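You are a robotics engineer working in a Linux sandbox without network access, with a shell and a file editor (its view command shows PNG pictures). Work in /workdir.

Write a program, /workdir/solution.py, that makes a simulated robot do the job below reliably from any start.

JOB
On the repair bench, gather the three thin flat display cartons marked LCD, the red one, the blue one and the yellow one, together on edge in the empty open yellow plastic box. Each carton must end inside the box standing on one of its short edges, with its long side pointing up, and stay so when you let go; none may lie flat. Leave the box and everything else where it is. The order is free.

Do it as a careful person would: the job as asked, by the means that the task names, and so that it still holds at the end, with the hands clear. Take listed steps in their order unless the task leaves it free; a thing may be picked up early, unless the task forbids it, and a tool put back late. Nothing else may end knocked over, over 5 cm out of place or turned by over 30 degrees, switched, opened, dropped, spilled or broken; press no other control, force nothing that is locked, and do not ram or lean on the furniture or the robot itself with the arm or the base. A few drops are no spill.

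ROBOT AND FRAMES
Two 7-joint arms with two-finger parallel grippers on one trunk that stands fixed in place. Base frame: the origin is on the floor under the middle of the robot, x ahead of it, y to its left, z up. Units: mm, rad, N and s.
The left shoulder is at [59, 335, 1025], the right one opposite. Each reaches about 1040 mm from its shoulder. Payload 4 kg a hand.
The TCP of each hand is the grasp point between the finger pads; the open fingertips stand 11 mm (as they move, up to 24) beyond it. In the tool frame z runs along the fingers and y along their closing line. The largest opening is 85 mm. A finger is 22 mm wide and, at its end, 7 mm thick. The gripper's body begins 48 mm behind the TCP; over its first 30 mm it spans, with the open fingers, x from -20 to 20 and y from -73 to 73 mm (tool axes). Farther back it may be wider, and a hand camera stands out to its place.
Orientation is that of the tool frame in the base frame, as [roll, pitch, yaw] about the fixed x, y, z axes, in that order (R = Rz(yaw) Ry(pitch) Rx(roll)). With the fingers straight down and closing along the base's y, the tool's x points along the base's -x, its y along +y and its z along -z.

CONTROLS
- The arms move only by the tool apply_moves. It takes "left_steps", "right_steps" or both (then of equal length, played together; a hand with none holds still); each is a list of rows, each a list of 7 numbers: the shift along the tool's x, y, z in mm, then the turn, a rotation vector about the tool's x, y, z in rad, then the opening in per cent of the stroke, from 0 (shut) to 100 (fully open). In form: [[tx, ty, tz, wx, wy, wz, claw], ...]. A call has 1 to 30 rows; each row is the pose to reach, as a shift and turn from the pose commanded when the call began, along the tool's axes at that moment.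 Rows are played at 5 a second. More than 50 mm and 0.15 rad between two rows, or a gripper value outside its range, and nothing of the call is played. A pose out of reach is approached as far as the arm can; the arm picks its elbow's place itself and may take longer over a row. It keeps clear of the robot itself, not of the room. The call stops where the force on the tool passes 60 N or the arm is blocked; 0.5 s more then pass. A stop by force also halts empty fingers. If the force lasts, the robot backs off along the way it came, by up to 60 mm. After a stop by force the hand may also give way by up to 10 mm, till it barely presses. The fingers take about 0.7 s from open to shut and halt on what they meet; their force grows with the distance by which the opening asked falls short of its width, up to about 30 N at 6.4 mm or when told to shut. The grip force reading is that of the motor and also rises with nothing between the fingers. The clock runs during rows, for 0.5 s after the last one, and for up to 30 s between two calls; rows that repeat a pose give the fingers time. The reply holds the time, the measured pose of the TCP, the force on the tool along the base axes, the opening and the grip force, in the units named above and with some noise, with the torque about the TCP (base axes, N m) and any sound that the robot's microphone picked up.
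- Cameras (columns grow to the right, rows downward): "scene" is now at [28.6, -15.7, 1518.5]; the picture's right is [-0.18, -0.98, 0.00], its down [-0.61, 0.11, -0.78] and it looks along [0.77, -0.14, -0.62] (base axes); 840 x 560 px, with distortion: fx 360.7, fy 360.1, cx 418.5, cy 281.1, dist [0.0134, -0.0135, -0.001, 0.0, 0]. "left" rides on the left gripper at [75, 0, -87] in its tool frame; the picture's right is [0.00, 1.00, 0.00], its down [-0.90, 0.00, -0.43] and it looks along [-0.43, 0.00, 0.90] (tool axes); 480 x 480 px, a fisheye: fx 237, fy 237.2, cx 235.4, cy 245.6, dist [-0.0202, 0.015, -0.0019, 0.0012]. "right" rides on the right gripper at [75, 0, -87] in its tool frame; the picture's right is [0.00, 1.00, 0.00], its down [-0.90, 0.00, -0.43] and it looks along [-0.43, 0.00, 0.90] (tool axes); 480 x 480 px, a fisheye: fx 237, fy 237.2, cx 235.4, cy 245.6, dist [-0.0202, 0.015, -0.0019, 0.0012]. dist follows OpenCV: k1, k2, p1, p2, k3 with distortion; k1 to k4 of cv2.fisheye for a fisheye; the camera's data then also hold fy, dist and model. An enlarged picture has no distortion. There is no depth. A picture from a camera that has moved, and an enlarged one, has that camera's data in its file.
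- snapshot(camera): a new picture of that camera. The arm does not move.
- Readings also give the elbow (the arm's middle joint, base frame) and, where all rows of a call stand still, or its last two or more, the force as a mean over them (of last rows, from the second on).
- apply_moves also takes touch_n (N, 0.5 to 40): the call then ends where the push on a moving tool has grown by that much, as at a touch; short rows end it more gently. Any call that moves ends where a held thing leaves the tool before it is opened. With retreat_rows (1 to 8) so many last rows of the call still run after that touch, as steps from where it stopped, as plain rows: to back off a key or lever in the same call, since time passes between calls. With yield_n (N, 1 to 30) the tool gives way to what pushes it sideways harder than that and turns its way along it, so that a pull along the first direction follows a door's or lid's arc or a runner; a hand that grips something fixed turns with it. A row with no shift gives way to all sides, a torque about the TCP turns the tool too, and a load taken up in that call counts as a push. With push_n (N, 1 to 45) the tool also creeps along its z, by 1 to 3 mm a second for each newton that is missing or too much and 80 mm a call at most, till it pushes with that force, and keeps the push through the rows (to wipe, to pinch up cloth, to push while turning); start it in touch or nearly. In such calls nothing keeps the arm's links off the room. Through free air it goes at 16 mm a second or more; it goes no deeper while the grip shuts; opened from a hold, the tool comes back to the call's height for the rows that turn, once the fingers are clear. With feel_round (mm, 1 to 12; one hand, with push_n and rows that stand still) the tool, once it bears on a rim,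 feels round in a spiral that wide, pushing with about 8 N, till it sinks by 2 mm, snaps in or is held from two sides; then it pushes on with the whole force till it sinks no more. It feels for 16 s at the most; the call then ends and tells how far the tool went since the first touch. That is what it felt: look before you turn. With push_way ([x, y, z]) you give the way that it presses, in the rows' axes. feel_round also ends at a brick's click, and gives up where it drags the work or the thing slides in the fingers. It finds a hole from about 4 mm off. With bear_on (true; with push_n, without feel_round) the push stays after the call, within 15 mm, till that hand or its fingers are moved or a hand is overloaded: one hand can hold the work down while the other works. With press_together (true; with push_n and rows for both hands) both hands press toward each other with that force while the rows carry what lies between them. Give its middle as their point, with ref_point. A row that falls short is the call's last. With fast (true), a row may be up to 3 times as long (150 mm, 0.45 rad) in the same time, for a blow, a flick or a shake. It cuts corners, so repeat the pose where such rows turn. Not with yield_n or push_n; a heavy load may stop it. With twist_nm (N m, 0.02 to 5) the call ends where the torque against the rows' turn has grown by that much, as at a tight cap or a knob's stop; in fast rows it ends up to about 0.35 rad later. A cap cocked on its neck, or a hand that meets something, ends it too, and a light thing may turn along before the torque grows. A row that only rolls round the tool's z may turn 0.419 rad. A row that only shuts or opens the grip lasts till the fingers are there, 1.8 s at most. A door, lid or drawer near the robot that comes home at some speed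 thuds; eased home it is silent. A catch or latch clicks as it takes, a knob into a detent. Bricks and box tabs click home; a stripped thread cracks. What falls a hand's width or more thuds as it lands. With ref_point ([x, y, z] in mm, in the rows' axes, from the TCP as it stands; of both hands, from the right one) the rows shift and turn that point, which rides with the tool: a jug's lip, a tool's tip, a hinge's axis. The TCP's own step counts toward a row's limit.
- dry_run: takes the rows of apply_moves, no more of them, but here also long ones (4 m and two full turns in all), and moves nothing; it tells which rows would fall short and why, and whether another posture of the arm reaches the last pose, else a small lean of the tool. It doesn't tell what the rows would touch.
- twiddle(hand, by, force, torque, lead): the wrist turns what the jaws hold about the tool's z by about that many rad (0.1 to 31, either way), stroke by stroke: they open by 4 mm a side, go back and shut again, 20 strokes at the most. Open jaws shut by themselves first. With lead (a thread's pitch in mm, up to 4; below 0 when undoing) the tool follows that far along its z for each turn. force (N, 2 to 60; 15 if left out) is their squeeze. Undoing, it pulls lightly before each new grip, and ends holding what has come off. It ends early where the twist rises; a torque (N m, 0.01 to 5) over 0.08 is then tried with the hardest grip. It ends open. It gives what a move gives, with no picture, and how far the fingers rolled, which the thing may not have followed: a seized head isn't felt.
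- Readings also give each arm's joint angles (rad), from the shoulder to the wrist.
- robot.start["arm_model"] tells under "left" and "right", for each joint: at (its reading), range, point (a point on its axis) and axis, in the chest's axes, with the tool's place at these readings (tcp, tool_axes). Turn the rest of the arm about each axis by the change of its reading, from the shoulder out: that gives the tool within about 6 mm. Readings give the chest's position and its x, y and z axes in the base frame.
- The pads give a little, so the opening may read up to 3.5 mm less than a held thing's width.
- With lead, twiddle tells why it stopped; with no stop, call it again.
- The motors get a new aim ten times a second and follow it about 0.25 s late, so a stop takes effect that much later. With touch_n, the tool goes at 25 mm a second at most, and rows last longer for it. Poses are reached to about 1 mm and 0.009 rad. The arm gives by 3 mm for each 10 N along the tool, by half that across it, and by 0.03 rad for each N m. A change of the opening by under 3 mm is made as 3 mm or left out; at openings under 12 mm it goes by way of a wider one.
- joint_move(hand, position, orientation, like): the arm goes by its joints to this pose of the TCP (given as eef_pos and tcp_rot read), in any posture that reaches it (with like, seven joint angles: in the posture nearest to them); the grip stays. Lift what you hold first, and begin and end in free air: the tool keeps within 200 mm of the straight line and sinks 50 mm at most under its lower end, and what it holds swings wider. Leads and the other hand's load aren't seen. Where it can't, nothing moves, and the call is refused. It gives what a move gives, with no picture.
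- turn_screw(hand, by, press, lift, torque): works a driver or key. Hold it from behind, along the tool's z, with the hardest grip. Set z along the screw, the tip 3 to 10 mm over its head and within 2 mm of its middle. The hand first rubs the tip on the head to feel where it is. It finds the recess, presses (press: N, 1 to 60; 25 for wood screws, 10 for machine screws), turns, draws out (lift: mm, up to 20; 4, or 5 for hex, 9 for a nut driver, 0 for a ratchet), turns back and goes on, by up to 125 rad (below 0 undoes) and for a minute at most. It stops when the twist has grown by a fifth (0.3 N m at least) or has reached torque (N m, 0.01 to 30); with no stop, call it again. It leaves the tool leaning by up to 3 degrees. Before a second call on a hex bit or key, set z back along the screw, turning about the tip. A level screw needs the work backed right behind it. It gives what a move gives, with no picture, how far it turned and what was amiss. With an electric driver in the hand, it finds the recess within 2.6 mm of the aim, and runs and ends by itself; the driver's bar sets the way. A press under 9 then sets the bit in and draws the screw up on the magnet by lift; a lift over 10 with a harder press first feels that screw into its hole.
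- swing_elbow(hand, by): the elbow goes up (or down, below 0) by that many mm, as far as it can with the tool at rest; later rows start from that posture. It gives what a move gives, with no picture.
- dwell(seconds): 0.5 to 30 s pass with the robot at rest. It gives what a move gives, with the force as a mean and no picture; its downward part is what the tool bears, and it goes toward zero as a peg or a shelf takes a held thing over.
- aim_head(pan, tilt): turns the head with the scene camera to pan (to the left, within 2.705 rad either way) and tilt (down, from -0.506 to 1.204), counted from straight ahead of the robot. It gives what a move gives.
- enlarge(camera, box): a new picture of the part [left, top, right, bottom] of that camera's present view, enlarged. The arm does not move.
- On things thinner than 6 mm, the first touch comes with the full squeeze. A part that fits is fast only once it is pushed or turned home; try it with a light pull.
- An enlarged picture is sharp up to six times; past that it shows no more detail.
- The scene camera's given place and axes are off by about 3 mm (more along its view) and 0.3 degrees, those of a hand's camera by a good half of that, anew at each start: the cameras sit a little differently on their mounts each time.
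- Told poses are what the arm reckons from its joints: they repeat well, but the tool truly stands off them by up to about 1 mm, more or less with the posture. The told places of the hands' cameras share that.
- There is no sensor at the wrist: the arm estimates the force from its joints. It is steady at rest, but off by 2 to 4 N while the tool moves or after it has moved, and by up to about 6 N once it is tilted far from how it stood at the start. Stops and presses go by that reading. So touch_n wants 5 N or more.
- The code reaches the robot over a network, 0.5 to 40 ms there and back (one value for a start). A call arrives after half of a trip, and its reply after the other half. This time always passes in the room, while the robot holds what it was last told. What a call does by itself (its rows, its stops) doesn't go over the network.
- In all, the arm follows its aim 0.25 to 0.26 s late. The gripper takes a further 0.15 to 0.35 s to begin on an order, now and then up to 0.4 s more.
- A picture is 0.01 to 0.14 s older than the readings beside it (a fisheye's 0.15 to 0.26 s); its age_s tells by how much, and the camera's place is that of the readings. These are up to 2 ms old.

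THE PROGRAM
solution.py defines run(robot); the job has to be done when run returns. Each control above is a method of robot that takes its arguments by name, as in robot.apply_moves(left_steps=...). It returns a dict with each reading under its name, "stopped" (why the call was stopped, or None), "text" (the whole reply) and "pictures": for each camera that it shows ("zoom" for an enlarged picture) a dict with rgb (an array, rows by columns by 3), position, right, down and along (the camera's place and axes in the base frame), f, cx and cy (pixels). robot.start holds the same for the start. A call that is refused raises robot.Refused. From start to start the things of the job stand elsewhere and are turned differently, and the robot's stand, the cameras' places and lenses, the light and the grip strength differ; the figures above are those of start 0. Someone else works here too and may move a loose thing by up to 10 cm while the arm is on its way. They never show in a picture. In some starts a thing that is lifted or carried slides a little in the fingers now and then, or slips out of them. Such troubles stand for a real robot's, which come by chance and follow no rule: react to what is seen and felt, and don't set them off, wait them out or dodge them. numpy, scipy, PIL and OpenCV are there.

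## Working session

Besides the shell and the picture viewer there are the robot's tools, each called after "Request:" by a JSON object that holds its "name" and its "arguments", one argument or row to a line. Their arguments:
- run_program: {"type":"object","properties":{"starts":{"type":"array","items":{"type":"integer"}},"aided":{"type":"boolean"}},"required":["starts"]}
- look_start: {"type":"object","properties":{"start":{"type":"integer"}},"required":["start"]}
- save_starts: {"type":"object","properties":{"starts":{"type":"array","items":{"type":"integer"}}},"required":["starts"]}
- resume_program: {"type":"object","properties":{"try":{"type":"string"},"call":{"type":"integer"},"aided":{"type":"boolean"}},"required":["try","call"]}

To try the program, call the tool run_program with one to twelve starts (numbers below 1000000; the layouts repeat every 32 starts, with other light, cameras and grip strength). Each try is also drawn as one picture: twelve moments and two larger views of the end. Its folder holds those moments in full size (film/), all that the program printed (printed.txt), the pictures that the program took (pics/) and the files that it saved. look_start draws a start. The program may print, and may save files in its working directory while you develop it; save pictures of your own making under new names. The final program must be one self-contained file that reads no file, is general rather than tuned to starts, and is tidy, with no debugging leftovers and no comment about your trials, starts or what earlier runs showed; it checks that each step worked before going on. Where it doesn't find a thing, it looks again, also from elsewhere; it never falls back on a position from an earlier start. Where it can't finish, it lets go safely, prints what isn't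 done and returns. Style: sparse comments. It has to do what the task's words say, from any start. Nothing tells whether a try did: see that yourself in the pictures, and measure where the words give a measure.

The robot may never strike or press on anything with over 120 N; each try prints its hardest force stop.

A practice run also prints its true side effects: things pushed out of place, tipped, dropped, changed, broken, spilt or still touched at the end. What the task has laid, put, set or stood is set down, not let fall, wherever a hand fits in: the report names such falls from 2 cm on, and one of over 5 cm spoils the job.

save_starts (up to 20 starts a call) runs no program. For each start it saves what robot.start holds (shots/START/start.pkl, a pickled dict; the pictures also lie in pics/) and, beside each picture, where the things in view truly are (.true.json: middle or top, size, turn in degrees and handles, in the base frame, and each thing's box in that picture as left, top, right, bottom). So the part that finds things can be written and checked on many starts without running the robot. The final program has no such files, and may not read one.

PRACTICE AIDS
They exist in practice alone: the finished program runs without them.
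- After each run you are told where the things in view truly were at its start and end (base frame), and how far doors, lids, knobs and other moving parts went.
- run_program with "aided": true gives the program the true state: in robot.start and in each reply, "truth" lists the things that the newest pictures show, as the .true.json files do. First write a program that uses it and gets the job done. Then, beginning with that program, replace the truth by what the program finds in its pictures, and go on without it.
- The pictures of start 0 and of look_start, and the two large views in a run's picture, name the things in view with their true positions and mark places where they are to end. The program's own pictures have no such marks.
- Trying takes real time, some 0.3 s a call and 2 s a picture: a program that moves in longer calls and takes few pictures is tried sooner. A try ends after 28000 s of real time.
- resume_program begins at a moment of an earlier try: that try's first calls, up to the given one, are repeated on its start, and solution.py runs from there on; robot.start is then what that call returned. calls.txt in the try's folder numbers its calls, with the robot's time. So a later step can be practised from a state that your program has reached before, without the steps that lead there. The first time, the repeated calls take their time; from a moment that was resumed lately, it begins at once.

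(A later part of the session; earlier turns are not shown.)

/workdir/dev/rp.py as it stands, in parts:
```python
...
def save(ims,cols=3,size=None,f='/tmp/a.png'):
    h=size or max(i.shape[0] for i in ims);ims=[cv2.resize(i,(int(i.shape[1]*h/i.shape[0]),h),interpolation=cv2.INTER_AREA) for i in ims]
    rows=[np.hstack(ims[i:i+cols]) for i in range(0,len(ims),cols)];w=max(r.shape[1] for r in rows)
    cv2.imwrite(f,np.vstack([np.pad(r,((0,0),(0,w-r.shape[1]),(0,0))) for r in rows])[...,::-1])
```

```bash
cd /workdir && sed -n 1,520p solution.py
```

```text
"""Stand the three LCD cartons on their short edges in the yellow box.

A carton is wider than the gripper opens, so it is drawn over the bench's front edge with the
fingertips, pinched at the overhanging corner, turned upright and set down in the box.
"""
import functools
import itertools

import cv2
import numpy as np
from scipy.ndimage import binary_erosion, binary_fill_holes, map_coordinates
from scipy.spatial.transform import Rotation

UP = np.array([0.0, 0.0, 1.0])
BENCH_Z = 800.0
CARTON = np.array([43.0, 85.0, 12.0])  # half width, length, thickness
BOX = np.array([80.0, 100.0, 35.0])
BOX_WALL, BOX_FLOOR = 3.0, 4.0
FREE_STRIP = 285.0  # depth of the bench in front of the tools and the mat
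COLOURS = ("red", "yellow", "blue")

SIDE = {"left": 1, "right": -1}
UPPER_ARM, FOREARM, HAND = 420.7, 314.4, 309.5
STROKE = 85.0
LENS = np.array([75.0, 0.0, -87.0])
LENS_AXES = np.array([[0.0, 1.0, 0.0], [-0.903, 0.0, -0.43], [-0.43, 0.0, 0.903]])
Q_LOW = np.array([-3.054, -2.199, -3.054, 0.035, -3.054, -2.042, -3.054])
Q_HIGH = np.array([3.054, 2.199, 3.054, 2.53, 3.054, 2.042, 3.054])


class Trouble(Exception):
    """A step did not work out; the caller looks again and starts over."""


# ---------------------------------------------------------------- geometry

def norm(v):
    return np.linalg.norm(v, axis=-1)


def rot(v):
    return Rotation.from_rotvec(v).as_matrix()


def rotvec(R):
    return Rotation.from_matrix(R).as_rotvec()


def rot_z(a):
    c, s = np.cos(a), np.sin(a)
    return np.array([[c, -s, 0], [s, c, 0], [0, 0, 1.0]])


def rot_y(a):
    c, s = np.cos(a), np.sin(a)
    return np.array([[c, 0, s], [0, 1.0, 0], [-s, 0, c]])


def heading(a):
    return np.array([np.cos(a), np.sin(a), 0.0])


def tool_frame(ahead, up, tilt):
    """Fingers leaning from -up toward ahead by tilt, with the camera on the upper side."""
    z = np.sin(tilt) * ahead - np.cos(tilt) * up
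    x = np.cos(tilt) * ahead + np.sin(tilt) * up
    return np.column_stack([x, np.cross(z, x), z])


class Pose:
    def __init__(self, p, R):
        self.p, self.R = np.array(p, float), np.array(R, float)

    def __matmul__(self, other):
        return Pose(self.p + self.R @ other.p, self.R @ other.R)

    def inv(self):
        return Pose(-self.R.T @ self.p, self.R.T)

    def apply(self, points):
        return points @ self.R.T + self.p

    def shifted(self, d):
        return Pose(self.p + d, self.R)

    def toward(self, other, t):
        return Pose(self.p + t * (other.p - self.p), self.R @ rot(t * rotvec(self.R.T @ other.R)))

    def steps_to(self, other, shift, turn):
        n = max(norm(other.p - self.p) / shift, norm(rotvec(self.R.T @ other.R)) / turn)
        n = max(1, int(np.ceil(n)))
        return [self.toward(other, (i + 1) / n) for i in range(n)]


SIGNS = np.array(list(itertools.product((-1.0, 1.0), repeat=3)))


def edge_samples(n, inset=0.0):
    """Points along the twelve edges of the unit cube, and the axis each edge runs along."""
    points, axes = [], []
    for axis in range(3):
        for a, b in itertools.product((-1.0, 1.0), repeat=2):
            for t in np.linspace(-1 + inset, 1 - inset, n[axis]):
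                points.append(np.insert([a, b], axis, t))
                axes.append(axis)
    return np.array(points), np.array(axes)


def distance(points, solids):
    """Signed distance of each point from the nearest of the (pose, half size) cuboids."""
    best = np.full(points.shape[:-1], 1e4)
    for pose, half in solids:
        d = np.abs((points - pose.p) @ pose.R) - half
        best = np.minimum(best, norm(np.maximum(d, 0)) + np.minimum(d.max(-1), 0))
    return best


def box_walls(box):
    walls = []
    for axis, sign in itertools.product((0, 1), (-1, 1)):
        half = BOX.copy()
        half[axis] = BOX_WALL / 2
        walls.append((box.shifted(sign * (BOX[axis] - BOX_WALL / 2) * box.R[:, axis]), half))
    return walls


# ---------------------------------------------------------------- the robot's shape

def fingertip(opening):
    """How far the fingertips stand beyond the TCP."""
    return np.sqrt(57.5 ** 2 - (37 - (STROKE - opening) / 2) ** 2) - 33


@functools.lru_cache(maxsize=None)
def hand_spheres(opening):
    """Spheres (x, y, z, radius) that cover gripper, camera and wrist, in the tool frame."""
    tip, pad = fingertip(opening), opening / 2
    joint = np.array([pad + 26, tip - 51])
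    knuckle = np.array([60 + 2 * opening / STROKE, -68 - 20 * (opening / STROKE) ** 2])
    finger = [(x, pad + 3.5, tip - z, 4) for x in (-7.5, 7.5) for z in (3.5, 13, 23, 33)]
    finger += [(0, pad + 7, tip - z, 7) for z in (12, 22, 32)] + [(0, pad + 16, tip - 48, 9)]
    finger += [(x, pad + 8, tip - 45, 8) for x in (-11, 11)]
    finger += [(x, *(joint + t * (knuckle - joint)), 8) for x in (-6, 6) for t in (0, 0.33, 0.66, 1)]
    finger += [(x, (pad + 21) / 2, -55, 11) for x in (-10, 10)]
    spheres = [(x, s * y, z, r) for x, y, z, r in finger for s in (-1, 1)]
    spheres += [(0, y, -80, 24) for y in (-20, 0, 20)] + [(0, 0, -118, 42)]
    spheres += [(0, 0, -z, 48) for z in (160, 200, 240, 275, 310)]
    spheres += [(-40, y, z, 17) for y in (-8, 8) for z in (-92, -112)]
    spheres += [(80, 0, -100, 24), (52, 0, -115, 14)] + [(56, y, -152, 22) for y in (-30, 0, 30)]
    return np.array(spheres, float)


def hand_gap(tools, opening, solids):
    """The least distance between the hand at these poses and the solids."""
    spheres = hand_spheres(opening)
    return (distance(np.array([t.apply(spheres[:, :3]) for t in tools]), solids) - spheres[:, 3]).min()


def shoulder(hand):
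    return np.array([60.0, 330.0 * SIDE[hand], 1025.0])


def posture(hand, tool, swivel):
    """Joint angles for a tool pose, with the elbow swung outward by swivel; None if too far."""
    side = SIDE[hand]
    d = tool.p - HAND * tool.R[:, 2] - shoulder(hand)
    span = norm(d)
    if not 200 < span < UPPER_ARM + FOREARM - 2:
        return None
    e = d / span
    above = UP - e * e[2]
    above /= norm(above)
    outward = side * np.array([above[1] * e[2] - above[2] * e[1], above[2] * e[0] - above[0] * e[2],
                               above[0] * e[1] - above[1] * e[0]])
    along = (UPPER_ARM ** 2 - FOREARM ** 2 + span ** 2) / (2 * span)
    elbow = along * e + np.sqrt(UPPER_ARM ** 2 - along ** 2) * (
        np.cos(swivel) * above + np.sin(swivel) * outward)
    q1, q2 = np.arctan2(elbow[1], elbow[0]), np.arccos(elbow[2] / UPPER_ARM)
    M = rot_z(q1) @ rot_y(q2)
    f = M.T @ (d - elbow) / FOREARM
    q3, q4 = np.arctan2(f[1], f[0]), np.arccos(f[2])
    N = (M @ rot_z(q3) @ rot_y(q4)).T @ tool.R * [-1, -1, 1]
    q5, q6 = np.arctan2(N[1, 2], N[0, 2]), np.arccos(np.clip(N[2, 2], -1, 1))
    q7 = np.arctan2(N[2, 1], -N[2, 0])
    if abs(q5) > np.pi / 2:
        q5, q6, q7 = q5 - np.pi * np.sign(q5), -q6, q7 - np.pi * np.sign(q7)
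    return np.array([-q1 * side, q2, q3 * side, q4, q5 * side, q6, q7 * side])


def flipped(q):
    """The other wrist posture that gives the same tool pose."""
    return np.r_[q[:4], q[4] - np.pi * np.sign(q[4]), -q[5], q[6] - np.pi * np.sign(q[6])]


def chain(hand, q):
    """The tool's pose at these joint angles, and each joint's axis and place."""
    side = SIDE[hand]
    R, p, axes, places = np.eye(3), shoulder(hand), [], []
    for i, (sense, link) in enumerate(zip((-side, 1, side, 1, side, 1, side), (0, 0, UPPER_ARM, 0, FOREARM, 0, HAND))):
        R = R @ (rot_y if i % 2 else rot_z)(sense * q[i])
        axes.append(sense * R[:, 1 if i % 2 else 2])
        places.append(p)
        p = p + link * R[:, 2]
    return Pose(p, R * [-1, -1, 1]), np.array(axes), np.array(places)


def tool_at(hand, q):
    return chain(hand, q)[0]


def track(hand, q, tools):
    """The postures that the arm takes along these tool poses, moving its joints least."""
    postures = [q]
    for goal in tools:
        for _ in range(2):
            tool, axes, places = chain(hand, q)
            J = np.hstack([np.cross(axes, tool.p - places) / 1000, axes]).T
            miss = np.r_[(goal.p - tool.p) / 1000, rotvec(goal.R @ tool.R.T)]
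            q = q + J.T @ np.linalg.solve(J @ J.T + 1e-5 * np.eye(6), miss)
        postures.append(q)
    return np.array(postures)


def joint_room(q):
    return np.minimum(q - Q_LOW, Q_HIGH - q).min()


def best_posture(hand, tools):
    """The joints' room to their limits over these poses, and the posture at the first."""
    best = (-9.0, -9.0, None)
    for swivel in (0.2, -0.2, 0.6, -0.6, 0.95):
        qs = [posture(hand, tool, swivel) for tool in tools]
        if any(q is None for q in qs):
            break
        room = joint_room(np.array(qs))
        merit = min(room, 0.5) - 0.1 * abs(swivel - 0.2)
        if merit > best[0]:
            best = (merit, room, qs[0])
        if room > 0.5:
            break
    return best[1:]


def wrist_span(hand, tool):
    return norm(tool.p - HAND * tool.R[:, 2] - shoulder(hand))


def joint_path(hand, start, end):
    return [tool_at(hand, q) for q in np.linspace(start, end, 25)]


# ---------------------------------------------------------------- vision

COARSE = edge_samples((4, 7, 1), 0.15)
FINE = edge_samples((14, 24, 4), 0.1)
DEPTH_SLACK = 4.0


class View:
    """An undistorted picture with its camera, and the robot's parts that may block it."""

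    def __init__(self, name, picture, error, blockers):
        self.name, self.blockers = name, blockers
        self.axes = np.array([picture["right"], picture["down"], picture["along"]], float)
        self.eye = np.array(picture["position"], float) + error
        self.f, self.centre = picture["f"], np.array([picture["cx"], picture["cy"]], float)
        self.rgb = cv2.GaussianBlur(picture["rgb"].astype(np.float32), (0, 0), 0.9)
        self.size = np.array(self.rgb.shape[1::-1])
        self.rgb *= self.white_balance()
        self.masks = {}

    def project(self, points):
        d = (points - self.eye) @ self.axes.T
        return self.centre + self.f * d[..., :2] / np.maximum(d[..., 2:], 1.0)

    def inside(self, uv, border=2):
        return ((uv >= border) & (uv <= self.size - 1 - border)).all(-1)

    def sample(self, image, uv):
        return map_coordinates(image, [uv[..., 1], uv[..., 0]], order=1, mode="nearest")

    def white_balance(self):
        """Gains that turn the bench top grey."""
        x, y = np.meshgrid(np.arange(650, 1050, 8.0), np.arange(-650, 650, 8.0))
        uv = self.project(np.stack([x.ravel(), y.ravel(), np.full(x.size, BENCH_Z)], -1))
        u, v = uv[self.inside(uv)].astype(int).T
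        px = self.rgb[v, u]
        px = px[(px[:, 2] > 0.5 * px[:, 0]) & (px[:, 2] < 1.08 * px[:, 0]) & (px[:, 1] > 0.72 * px[:, 0])
                & (px[:, 0] > 70)]
        gains = np.array([1.0, 1.09, 1.3])
        if len(px) > 40:
            px = px[px[:, 2] >= np.median(px[:, 2])]
            gains = np.median(px[:, :1] / px, axis=0)
        return gains.astype(np.float32)

    def mask(self, colour):
        """Per pixel, from 0 to 1, how much it has this colour."""
        if colour not in self.masks:
            r, g, b = np.moveaxis(self.rgb, -1, 0)
            top = self.rgb.max(-1) + 12
            if colour == "red":
                m = (r - g - 1.2 * np.maximum(g - b, 0)) / top / 0.72
            elif colour == "yellow":
                m = (np.minimum(r, g) - b - 1.2 * np.maximum(r - g - 0.15 * top, 0)) / top / 0.6
            else:
                m = (b - g - 2.5 * np.maximum(g - r - 0.78 * (b - g), 0)) / top / 0.4
            m = np.clip(2 * m - 0.5, 0, 1).astype(np.float32)
            m[binary_erosion(binary_fill_holes(m > 0.4), iterations=2)] = 1  # print and labels
            self.masks[colour] = m
        return self.masks[colour]

    def fade(self, colour, pose, half):
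        """Let a solid of the same colour count for little in the mask."""
        hull = cv2.convexHull(np.rint(self.project(pose.apply(SIGNS * (half + 1)))).astype(np.int32))
        cv2.fillConvexPoly(self.mask(colour), hull, 0.22)

    def hidden(self, points, solids, alike=()):
        """Which points lie behind the robot or a solid, or in front of a solid of their colour."""
        ray = points - self.eye
        reach = norm(ray)
        ray = ray / reach[:, None]
        to = self.blockers[:, :3] - self.eye
        t = ray @ to.T
        near = (to ** 2).sum(1) - t ** 2 < (self.blockers[:, 3] + 2) ** 2
        hit = (near & (t > 0) & (t < reach[:, None] + 4)).any(1)
        for i, (pose, half) in enumerate([*solids, *alike]):
            o, d = (self.eye - pose.p) @ pose.R, ray @ pose.R + 1e-9
            a, b = (-half - 1.5 - o) / d, (half + 1.5 - o) / d
            enter, leave = np.minimum(a, b).max(1), np.maximum(a, b).min(1)
            hit |= (enter < leave) & (enter > 0) & ((enter < reach - 8) | (i >= len(solids)))
        return hit

    def outline(self, p, R, half, samples):
        """For N cuboids: edge points, their pixels, outward normals and outline weights."""
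        unit, axis = samples
        points = p[:, None] + (unit * half) @ R.transpose(0, 2, 1)
        eye = ((self.eye - p)[:, None] @ R)
        facing = (eye * unit > half) & (np.arange(3) != axis[:, None])
        uv = self.project(points)
        tangent = self.project(points + R.transpose(0, 2, 1)[:, axis]) - uv
        length = norm(tangent) + 1e-9
        normal = tangent[..., ::-1] * [1, -1] / length[..., None]
        normal *= np.sign((normal * (uv - self.project(p)[:, None])).sum(-1))[..., None]
        weight = (facing.sum(-1) == 1) * length * half[axis] / np.bincount(axis)[axis]
        if half is BOX:  # its upright edges are rounded, and a label covers one end
            weight = weight * ((axis == 1) | (axis == 0) & (unit[:, 2] > 0))
        return points, uv, normal, weight


def match(view, colour, half, p, R):
    """How well the outlines of N cuboids part this colour from its surroundings, up to 1."""
    _, uv, normal, weight = view.outline(p, R, half, COARSE)
    mask = view.mask(colour)

    def at(px):
        u, v = np.moveaxis(np.clip(px, 0, view.size - 1).astype(int), -1, 0)
        return mask[v, u]

    band = normal * (6 * view.f / norm(p - view.eye))[:, None, None]
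    middle = view.project(p)[:, None]
    score = 0.7 * at(uv - band) + 0.3 * at((uv + middle) / 2) - at(uv + band)
    return (score * weight * view.inside(uv)).sum(1) / (weight.sum(1) + 1e-9)


def outline_edges(view, colour, half, pose, solids, alike, reach):
    """Visible outline points, their normals, and how many pixels out the colour really ends."""
    points, uv, normal, weight = (a[0] for a in view.outline(pose.p[None], pose.R[None], half, FINE))
    keep = (weight > 0) & view.inside(uv, 5) & ((points - view.eye) @ view.axes[2] > 20)
    keep[keep] = ~view.hidden(points[keep], solids, alike)
    points, uv, normal = points[keep], uv[keep], normal[keep]
    if len(points) == 0:
        return points, normal, np.zeros(0), np.zeros(0, bool), np.zeros(0)
    scale = view.f / ((points - view.eye) @ view.axes[2])
    span = int(min(reach * np.median(scale), 70)) + 3
    steps = np.arange(-span - 6, span + 7)
    line = uv[:, None] + normal[:, None] * steps[:, None]
    profile = np.cumsum(view.sample(view.mask(colour), line), axis=1)
    drop = (2 * profile[:, 4:-4] - profile[:, :-8] - profile[:, 8:])[:, 2:-2] / 4
    where = steps[6:-6] + 0.5
    rows = np.arange(len(points))
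    best = (drop * (1 - 0.35 * np.abs(where) / span) + 1e-3 * np.sign(where)).argmax(1)
    found = (drop[rows, best] > 0.3) & view.inside(line[rows, best + 6], 3)
    fine = where[best][:, None] + np.arange(-3, 3.1, 0.5)
    line = uv[:, None] + normal[:, None] * fine[..., None]
    rgb = np.stack([view.sample(view.rgb[..., i], line) for i in range(3)], -1)
    slope = norm(rgb[:, 2:] - rgb[:, :-2])
    slope = np.maximum(slope - 0.7 * slope.max(1, keepdims=True), 0) + 1e-6
    return points, normal, (slope * fine[:, 1:-1]).sum(1) / slope.sum(1), found, scale


class Sighting:
    """A fitted pose, the share of the visible outline that agrees, and how loose the fit is."""

    def __init__(self, pose, share, count, spread, forward):
        self.pose, self.share, self.count, self.spread, self.forward = pose, share, count, spread, forward

    def good(self, share=0.6, spread=4.0):
        return self.share >= share and self.count >= 18 and self.spread <= spread


def fit(views, colour, half, pose, free, solids=(), alike=(), reaches=(22, 14, 8, 5, 3, 3), least_slack=0.3):
    """Fit a cuboid's outline. free holds its possible motions as rows (shift, turn about its middle)."""
    n, lever = len(free), 80.0
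    prior = np.r_[np.full(n, 1 / 60.0), np.ones(4 * len(views))]
    state = np.zeros(len(prior))
    for reach in reaches:
        rows, misses, seen = [np.zeros((0, len(prior)))], [np.zeros(0)], 0
        for i, view in enumerate(views):
            points, normal, offset, found, scale = outline_edges(view, colour, half, pose, solids, alike, reach)
            seen += len(points)
            if not found.any():
                continue
            points, normal, offset, scale = points[found], normal[found], offset[found], scale[found]

            def outward(shift):
                return ((view.project(points + shift) - view.project(points)) * normal).sum(1) / scale

            J = np.zeros((len(points), len(prior)))
            for k, motion in enumerate(free):
                J[:, k] = outward(motion[:3] + np.cross(motion[3:], points - pose.p) / lever)
            # each camera may sit a little off its told place, and blur may widen an outline
            slack = 1.0 + 0.006 * norm(pose.p - view.eye) if len(views) > 1 else least_slack
            J[:, n + 4 * i:n + 4 * i + 4] = np.column_stack(
                [DEPTH_SLACK * outward(-view.axes[2]), normal * slack, 0.5 / scale])
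            rows.append(J)
            misses.append(offset / scale - J[:, n:] @ state[n:])
        J, miss = np.vstack(rows), np.concatenate(misses)
        step = np.zeros(len(prior))
        for width in (reach / 2, reach / 3, reach / 4, reach / 4):
            w = 0.4 / (1 + ((miss - J @ step) / max(width, 1.2)) ** 2) ** 2
            H = J.T @ (J * w[:, None]) + np.diag(prior ** 2)
            step = np.linalg.solve(H, J.T @ (w * miss) - prior ** 2 * state)
        state += step
        motion = step[:n] @ free
        pose = Pose(pose.p + motion[:3], rot(motion[3:] / lever) @ pose.R)
    count = int((np.abs(miss - J @ step) < 2.0).sum())
    spread = np.sqrt(np.linalg.eigvalsh(np.linalg.inv(H)[:n, :n]).max())
    return Sighting(pose, count / max(seen, 1), count, spread, DEPTH_SLACK * state[n])


def in_plane(normal):
    """The motions of a thing that keeps to a plane."""
    a = np.cross(normal, UP if abs(normal[2]) < 0.7 else [1.0, 0, 0])
    a /= norm(a)
    return np.array([[*a, 0, 0, 0], [*np.cross(normal, a), 0, 0, 0], [0, 0, 0, *normal]])


ON_BENCH, ANY_WAY = in_plane(UP), np.eye(6)
FLAT, UPRIGHT = np.eye(3), rot([np.pi / 2, 0, 0])
SQUARE = [FLAT, UPRIGHT, rot_y(np.pi / 2)]
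LEANING = ([rot([sign * a, 0, 0]) for sign in (-1, 1) for a in np.radians([12, 27, 42, 57, 72])]
           + [rot_y(sign * a) for sign in (-1, 1) for a in np.radians([20, 45, 68])]
           + [rot_y(sign * a) @ UPRIGHT for sign in (-1, 1) for a in np.radians([18, 38, 58, 74])])


def search(views, colour, half, rests, area, solids=(), keep=4):
    """The likeliest poses of a cuboid that rests on the bench within area (x0, x1, y0, y1)."""
    x, y = np.meshgrid(np.arange(area[0], area[1], 7.0), np.arange(area[2], area[3], 7.0))
    blob = cv2.blur(views[0].mask(colour), (15, 15))
    found = []
    for rest in rests:
        p = np.stack([x.ravel(), y.ravel(), np.full(x.size, BENCH_Z + np.abs(rest[2]) @ half)], -1)
        uv = views[0].project(p)
        p = p[views[0].inside(uv) & (views[0].sample(blob, uv) > 0.2) & (distance(p, solids) > 8)]
        if len(p) == 0:
            continue
        for yaw in np.arange(0, np.pi, np.pi / 20):
            R = np.broadcast_to(rot_z(yaw) @ rest, (len(p), 3, 3))
            score = np.mean([match(view, colour, half, p, R) for view in views], axis=0)
            found += [(score[i], Pose(p[i], R[0])) for i in np.argsort(-score)[:2]]
    poses = []
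    for score, pose in sorted(found, key=lambda s: -s[0]):
        if score > 0.15 and len(poses) < keep and not any(apart(pose, o, half) < 25 for o in poses):
            poses.append(pose)
    return poses


def best_fit(views, colour, half, guesses, free, solids, alike, share):
    """Of the fits from these guesses, the one that explains outline and area best; or None."""
    def merit(s):
        return s.share + np.mean([match(view, colour, half, s.pose.p[None], s.pose.R[None])[0] for view in views])

    found = [fit(views, colour, half, guess, free, solids, alike) for guess in guesses]
    return max((s for s in found if s.good(share, 8.0)), key=merit, default=None)


def apart(a, b, half):
    """The farthest that a corner of one cuboid is from the corners of the other."""
    return norm(a.apply(SIGNS * half)[:, None] - b.apply(SIGNS * half)).min(1).max()


def find_edge(view, guess, reach, solids=()):
    """The bench's front edge as a pose on it whose x points into the bench; None if unclear."""
    along, across = np.arange(-640, 641, 8.0), np.arange(-reach - 5, reach + 5.1, 1.0)
    line = guess.p + along[:, None] * guess.R[:, 1]
    uv = view.project(line[:, None] + across[:, None] * guess.R[:, 0])
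    keep = view.inside(uv).all(1) & ~view.hidden(line, solids)
    if keep.sum() < 10:
        return None
    along = along[keep]
    pale = np.log(view.sample(view.rgb.min(-1), uv[keep]) + 15)
    rise = np.clip(sum(pale[:, 5 + k:pale.shape[1] - 5 + k] * np.sign(k) for k in range(-5, 6)) / 5, 0, 1.2)
    across, rows, mid = across[5:-5], np.arange(len(along)), along.mean()

    def along_line(offset, slope):
        return np.clip(np.rint(offset + slope * (along - mid) + reach), 0, len(across) - 1).astype(int)

    slopes = np.linspace(-1, 1, 41) * min(0.12, reach / 600)
    _, offset, slope = max((rise[rows, along_line(o, s)].mean(), o, s) for o in across[::2] for s in slopes)
    window = np.clip(along_line(offset, slope)[:, None] + np.arange(-4, 5), 0, len(across) - 1)
    sharp = np.gradient(pale, axis=1)[:, 5:-5][rows[:, None], window]
    sharp = np.maximum(sharp - 0.6 * sharp.max(1, keepdims=True), 0) + 1e-9
    x = (sharp * across[window]).sum(1) / sharp.sum(1)
    ok = rise[rows[:, None], window].max(1) > 0.3
    for limit in (4, 2, 1.5):
        use = ok & (np.abs(x - offset - slope * (along - mid)) < limit)
        if use.sum() < max(8, 0.35 * len(along)):
            return None
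        d = along[use] - mid
        A = np.column_stack([np.ones(len(d)), d])
```

```bash
cd /workdir && python3 - <<'E'
import glob
from PIL import Image, ImageDraw
ds=sorted(glob.glob('runs/023_start*'))+sorted(glob.glob('runs/024_start*'))
M=Image.new('RGB',(5*340,4*232),'white')
for i,d in enumerate(ds):
    z=sorted(glob.glob(d+'/pics/*zoom.png'))
    im=Image.open(z[-4]).convert('RGB'); im.thumbnail((340,232))
    ImageDraw.Draw(im).text((4,4),d[-4:],fill='magenta')
    M.paste(im,((i%5)*340,(i//5)*232))
M.save('/tmp/m023.png')
E
for d in runs/022_* runs/023_* runs/024_*; do cmp -s $d/solution.py solution.py || echo "differs $d"; done
grep -H . runs/02[234]_*/printed.txt | grep -v "All three"
grep -n "#" solution.py; grep -nE "open\(|truth|pickle|imwrite|\.save\(" solution.py
```

```text
runs/022_start3207/printed.txt:Looking again: the yellow carton has slipped out.
runs/022_start3413/printed.txt:Looking again: the yellow carton has slipped out.
runs/022_start3516/printed.txt:Looking again: the yellow carton has slipped out.
runs/023_start5289/printed.txt:Looking again: the yellow carton has slipped out.
runs/024_start6587/printed.txt:Looking again: the red carton has slipped out.
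16:CARTON = np.array([43.0, 85.0, 12.0])  # half width, length, thickness
19:FREE_STRIP = 285.0  # depth of the bench in front of the tools and the mat
35:# ---------------------------------------------------------------- geometry
127:# ---------------------------------------------------------------- the robot's shape
252:# ---------------------------------------------------------------- vision
308:            m[binary_erosion(binary_fill_holes(m > 0.4), iterations=2)] = 1  # print and labels
345:        if half is BOX:  # its upright edges are rounded, and a label covers one end
421:            # each camera may sit a little off its told place, and blur may widen an outline
541:# ---------------------------------------------------------------- planning
545:REST_ON_BENCH = 25.0  # how far inside the edge the middle of an overhanging carton stays
546:TURN_PER_MM = 0.0055  # the fastest turn that a carton follows under the widest fingers
548:INSETS = ((21, 35), (21, 30), (20, 24), (17, 18))  # of the pads' middle from a carton's corner
781:        useless = abs(way @ carton.R[:, 2]) < 0.9 if k == 0 else way @ normal > 0.2  # the fingers skid down a slope
851:            # a carton should not have to pass over one that stands already
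885:# ---------------------------------------------------------------- the robot
997:# ---------------------------------------------------------------- the job
1023:    # ---- what is known of the bench
1090:    # ---- looking
1178:            while known < len(self.cartons):  # one that is found may explain why another is partly hidden
1185:        # a carton that was last over the box may lie hidden in it, and must be kept clear of
1202:            # the close look also tells how far off the head camera's told place is
1265:    # ---- moving the empty hand
1297:    # ---- handling a carton
```

View /tmp/m023.png

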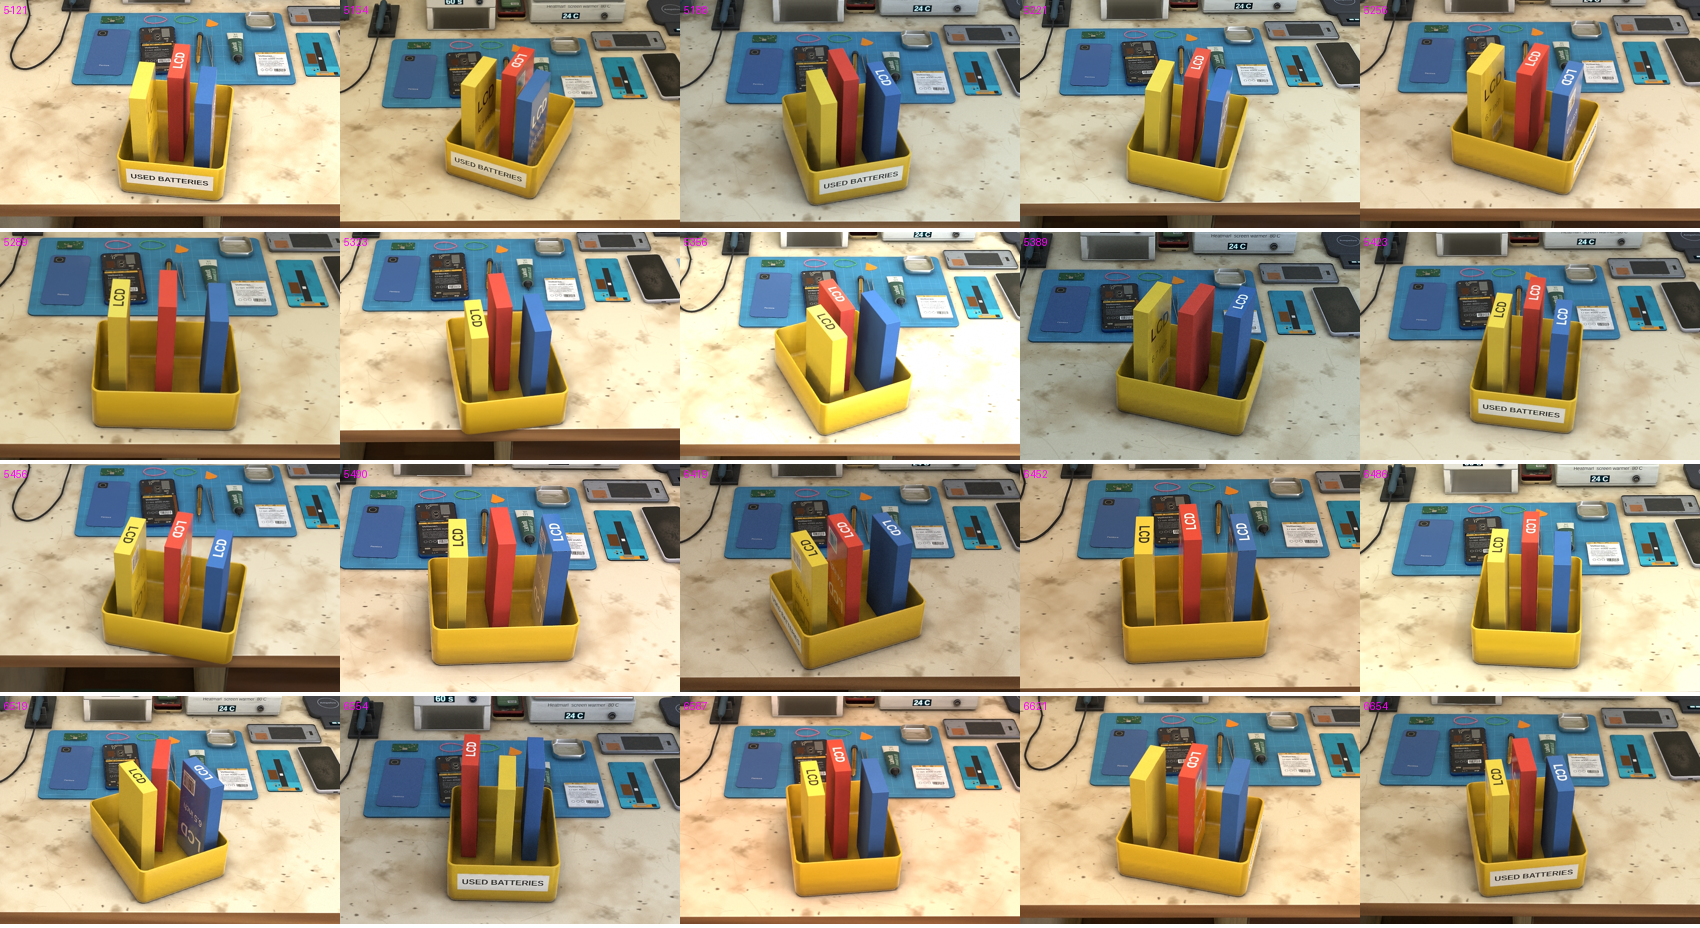

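View /workdir/runs/024_start6587/film.png

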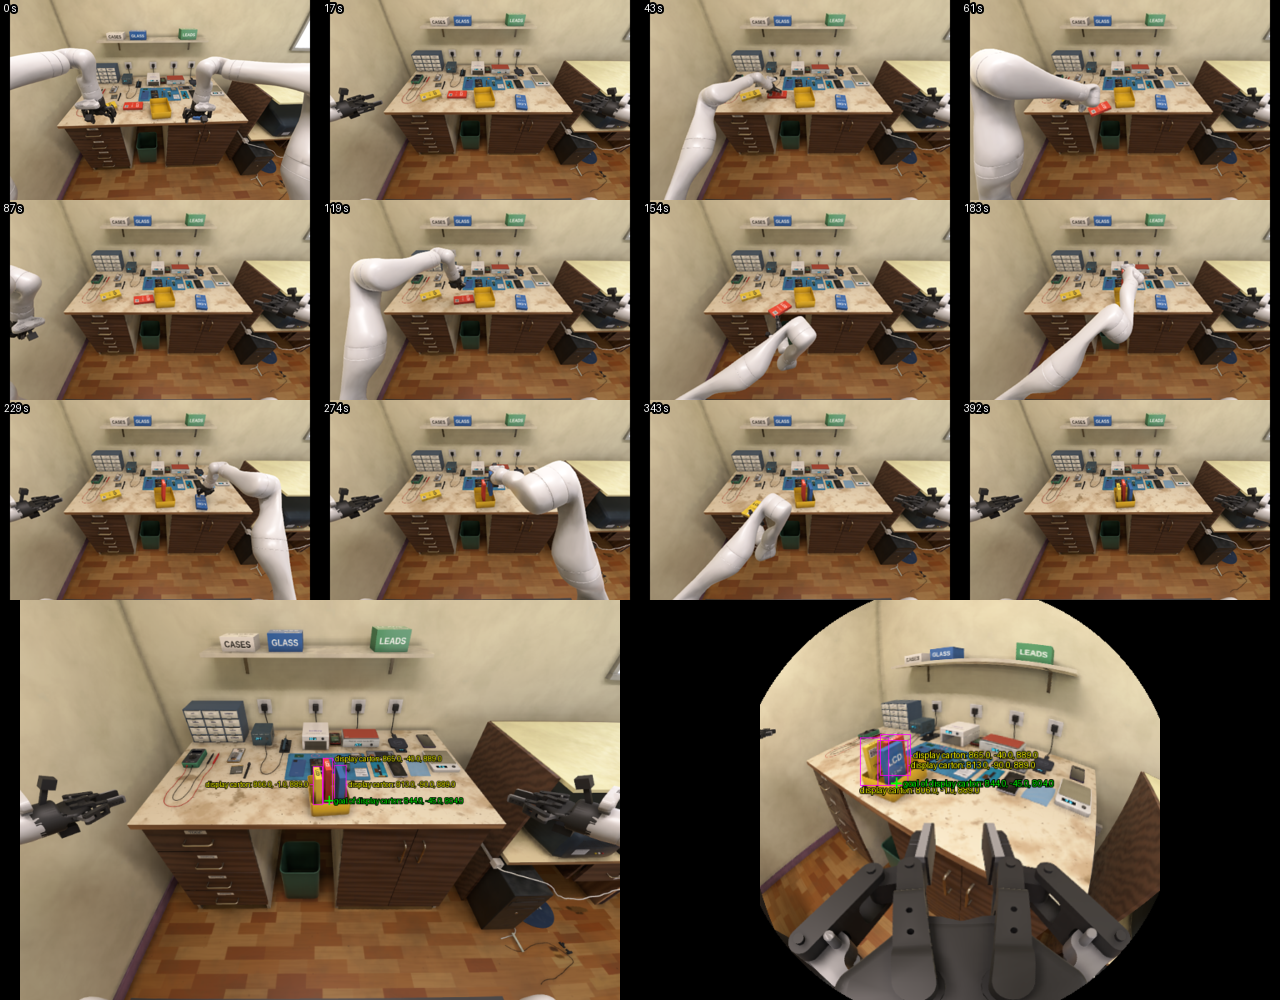

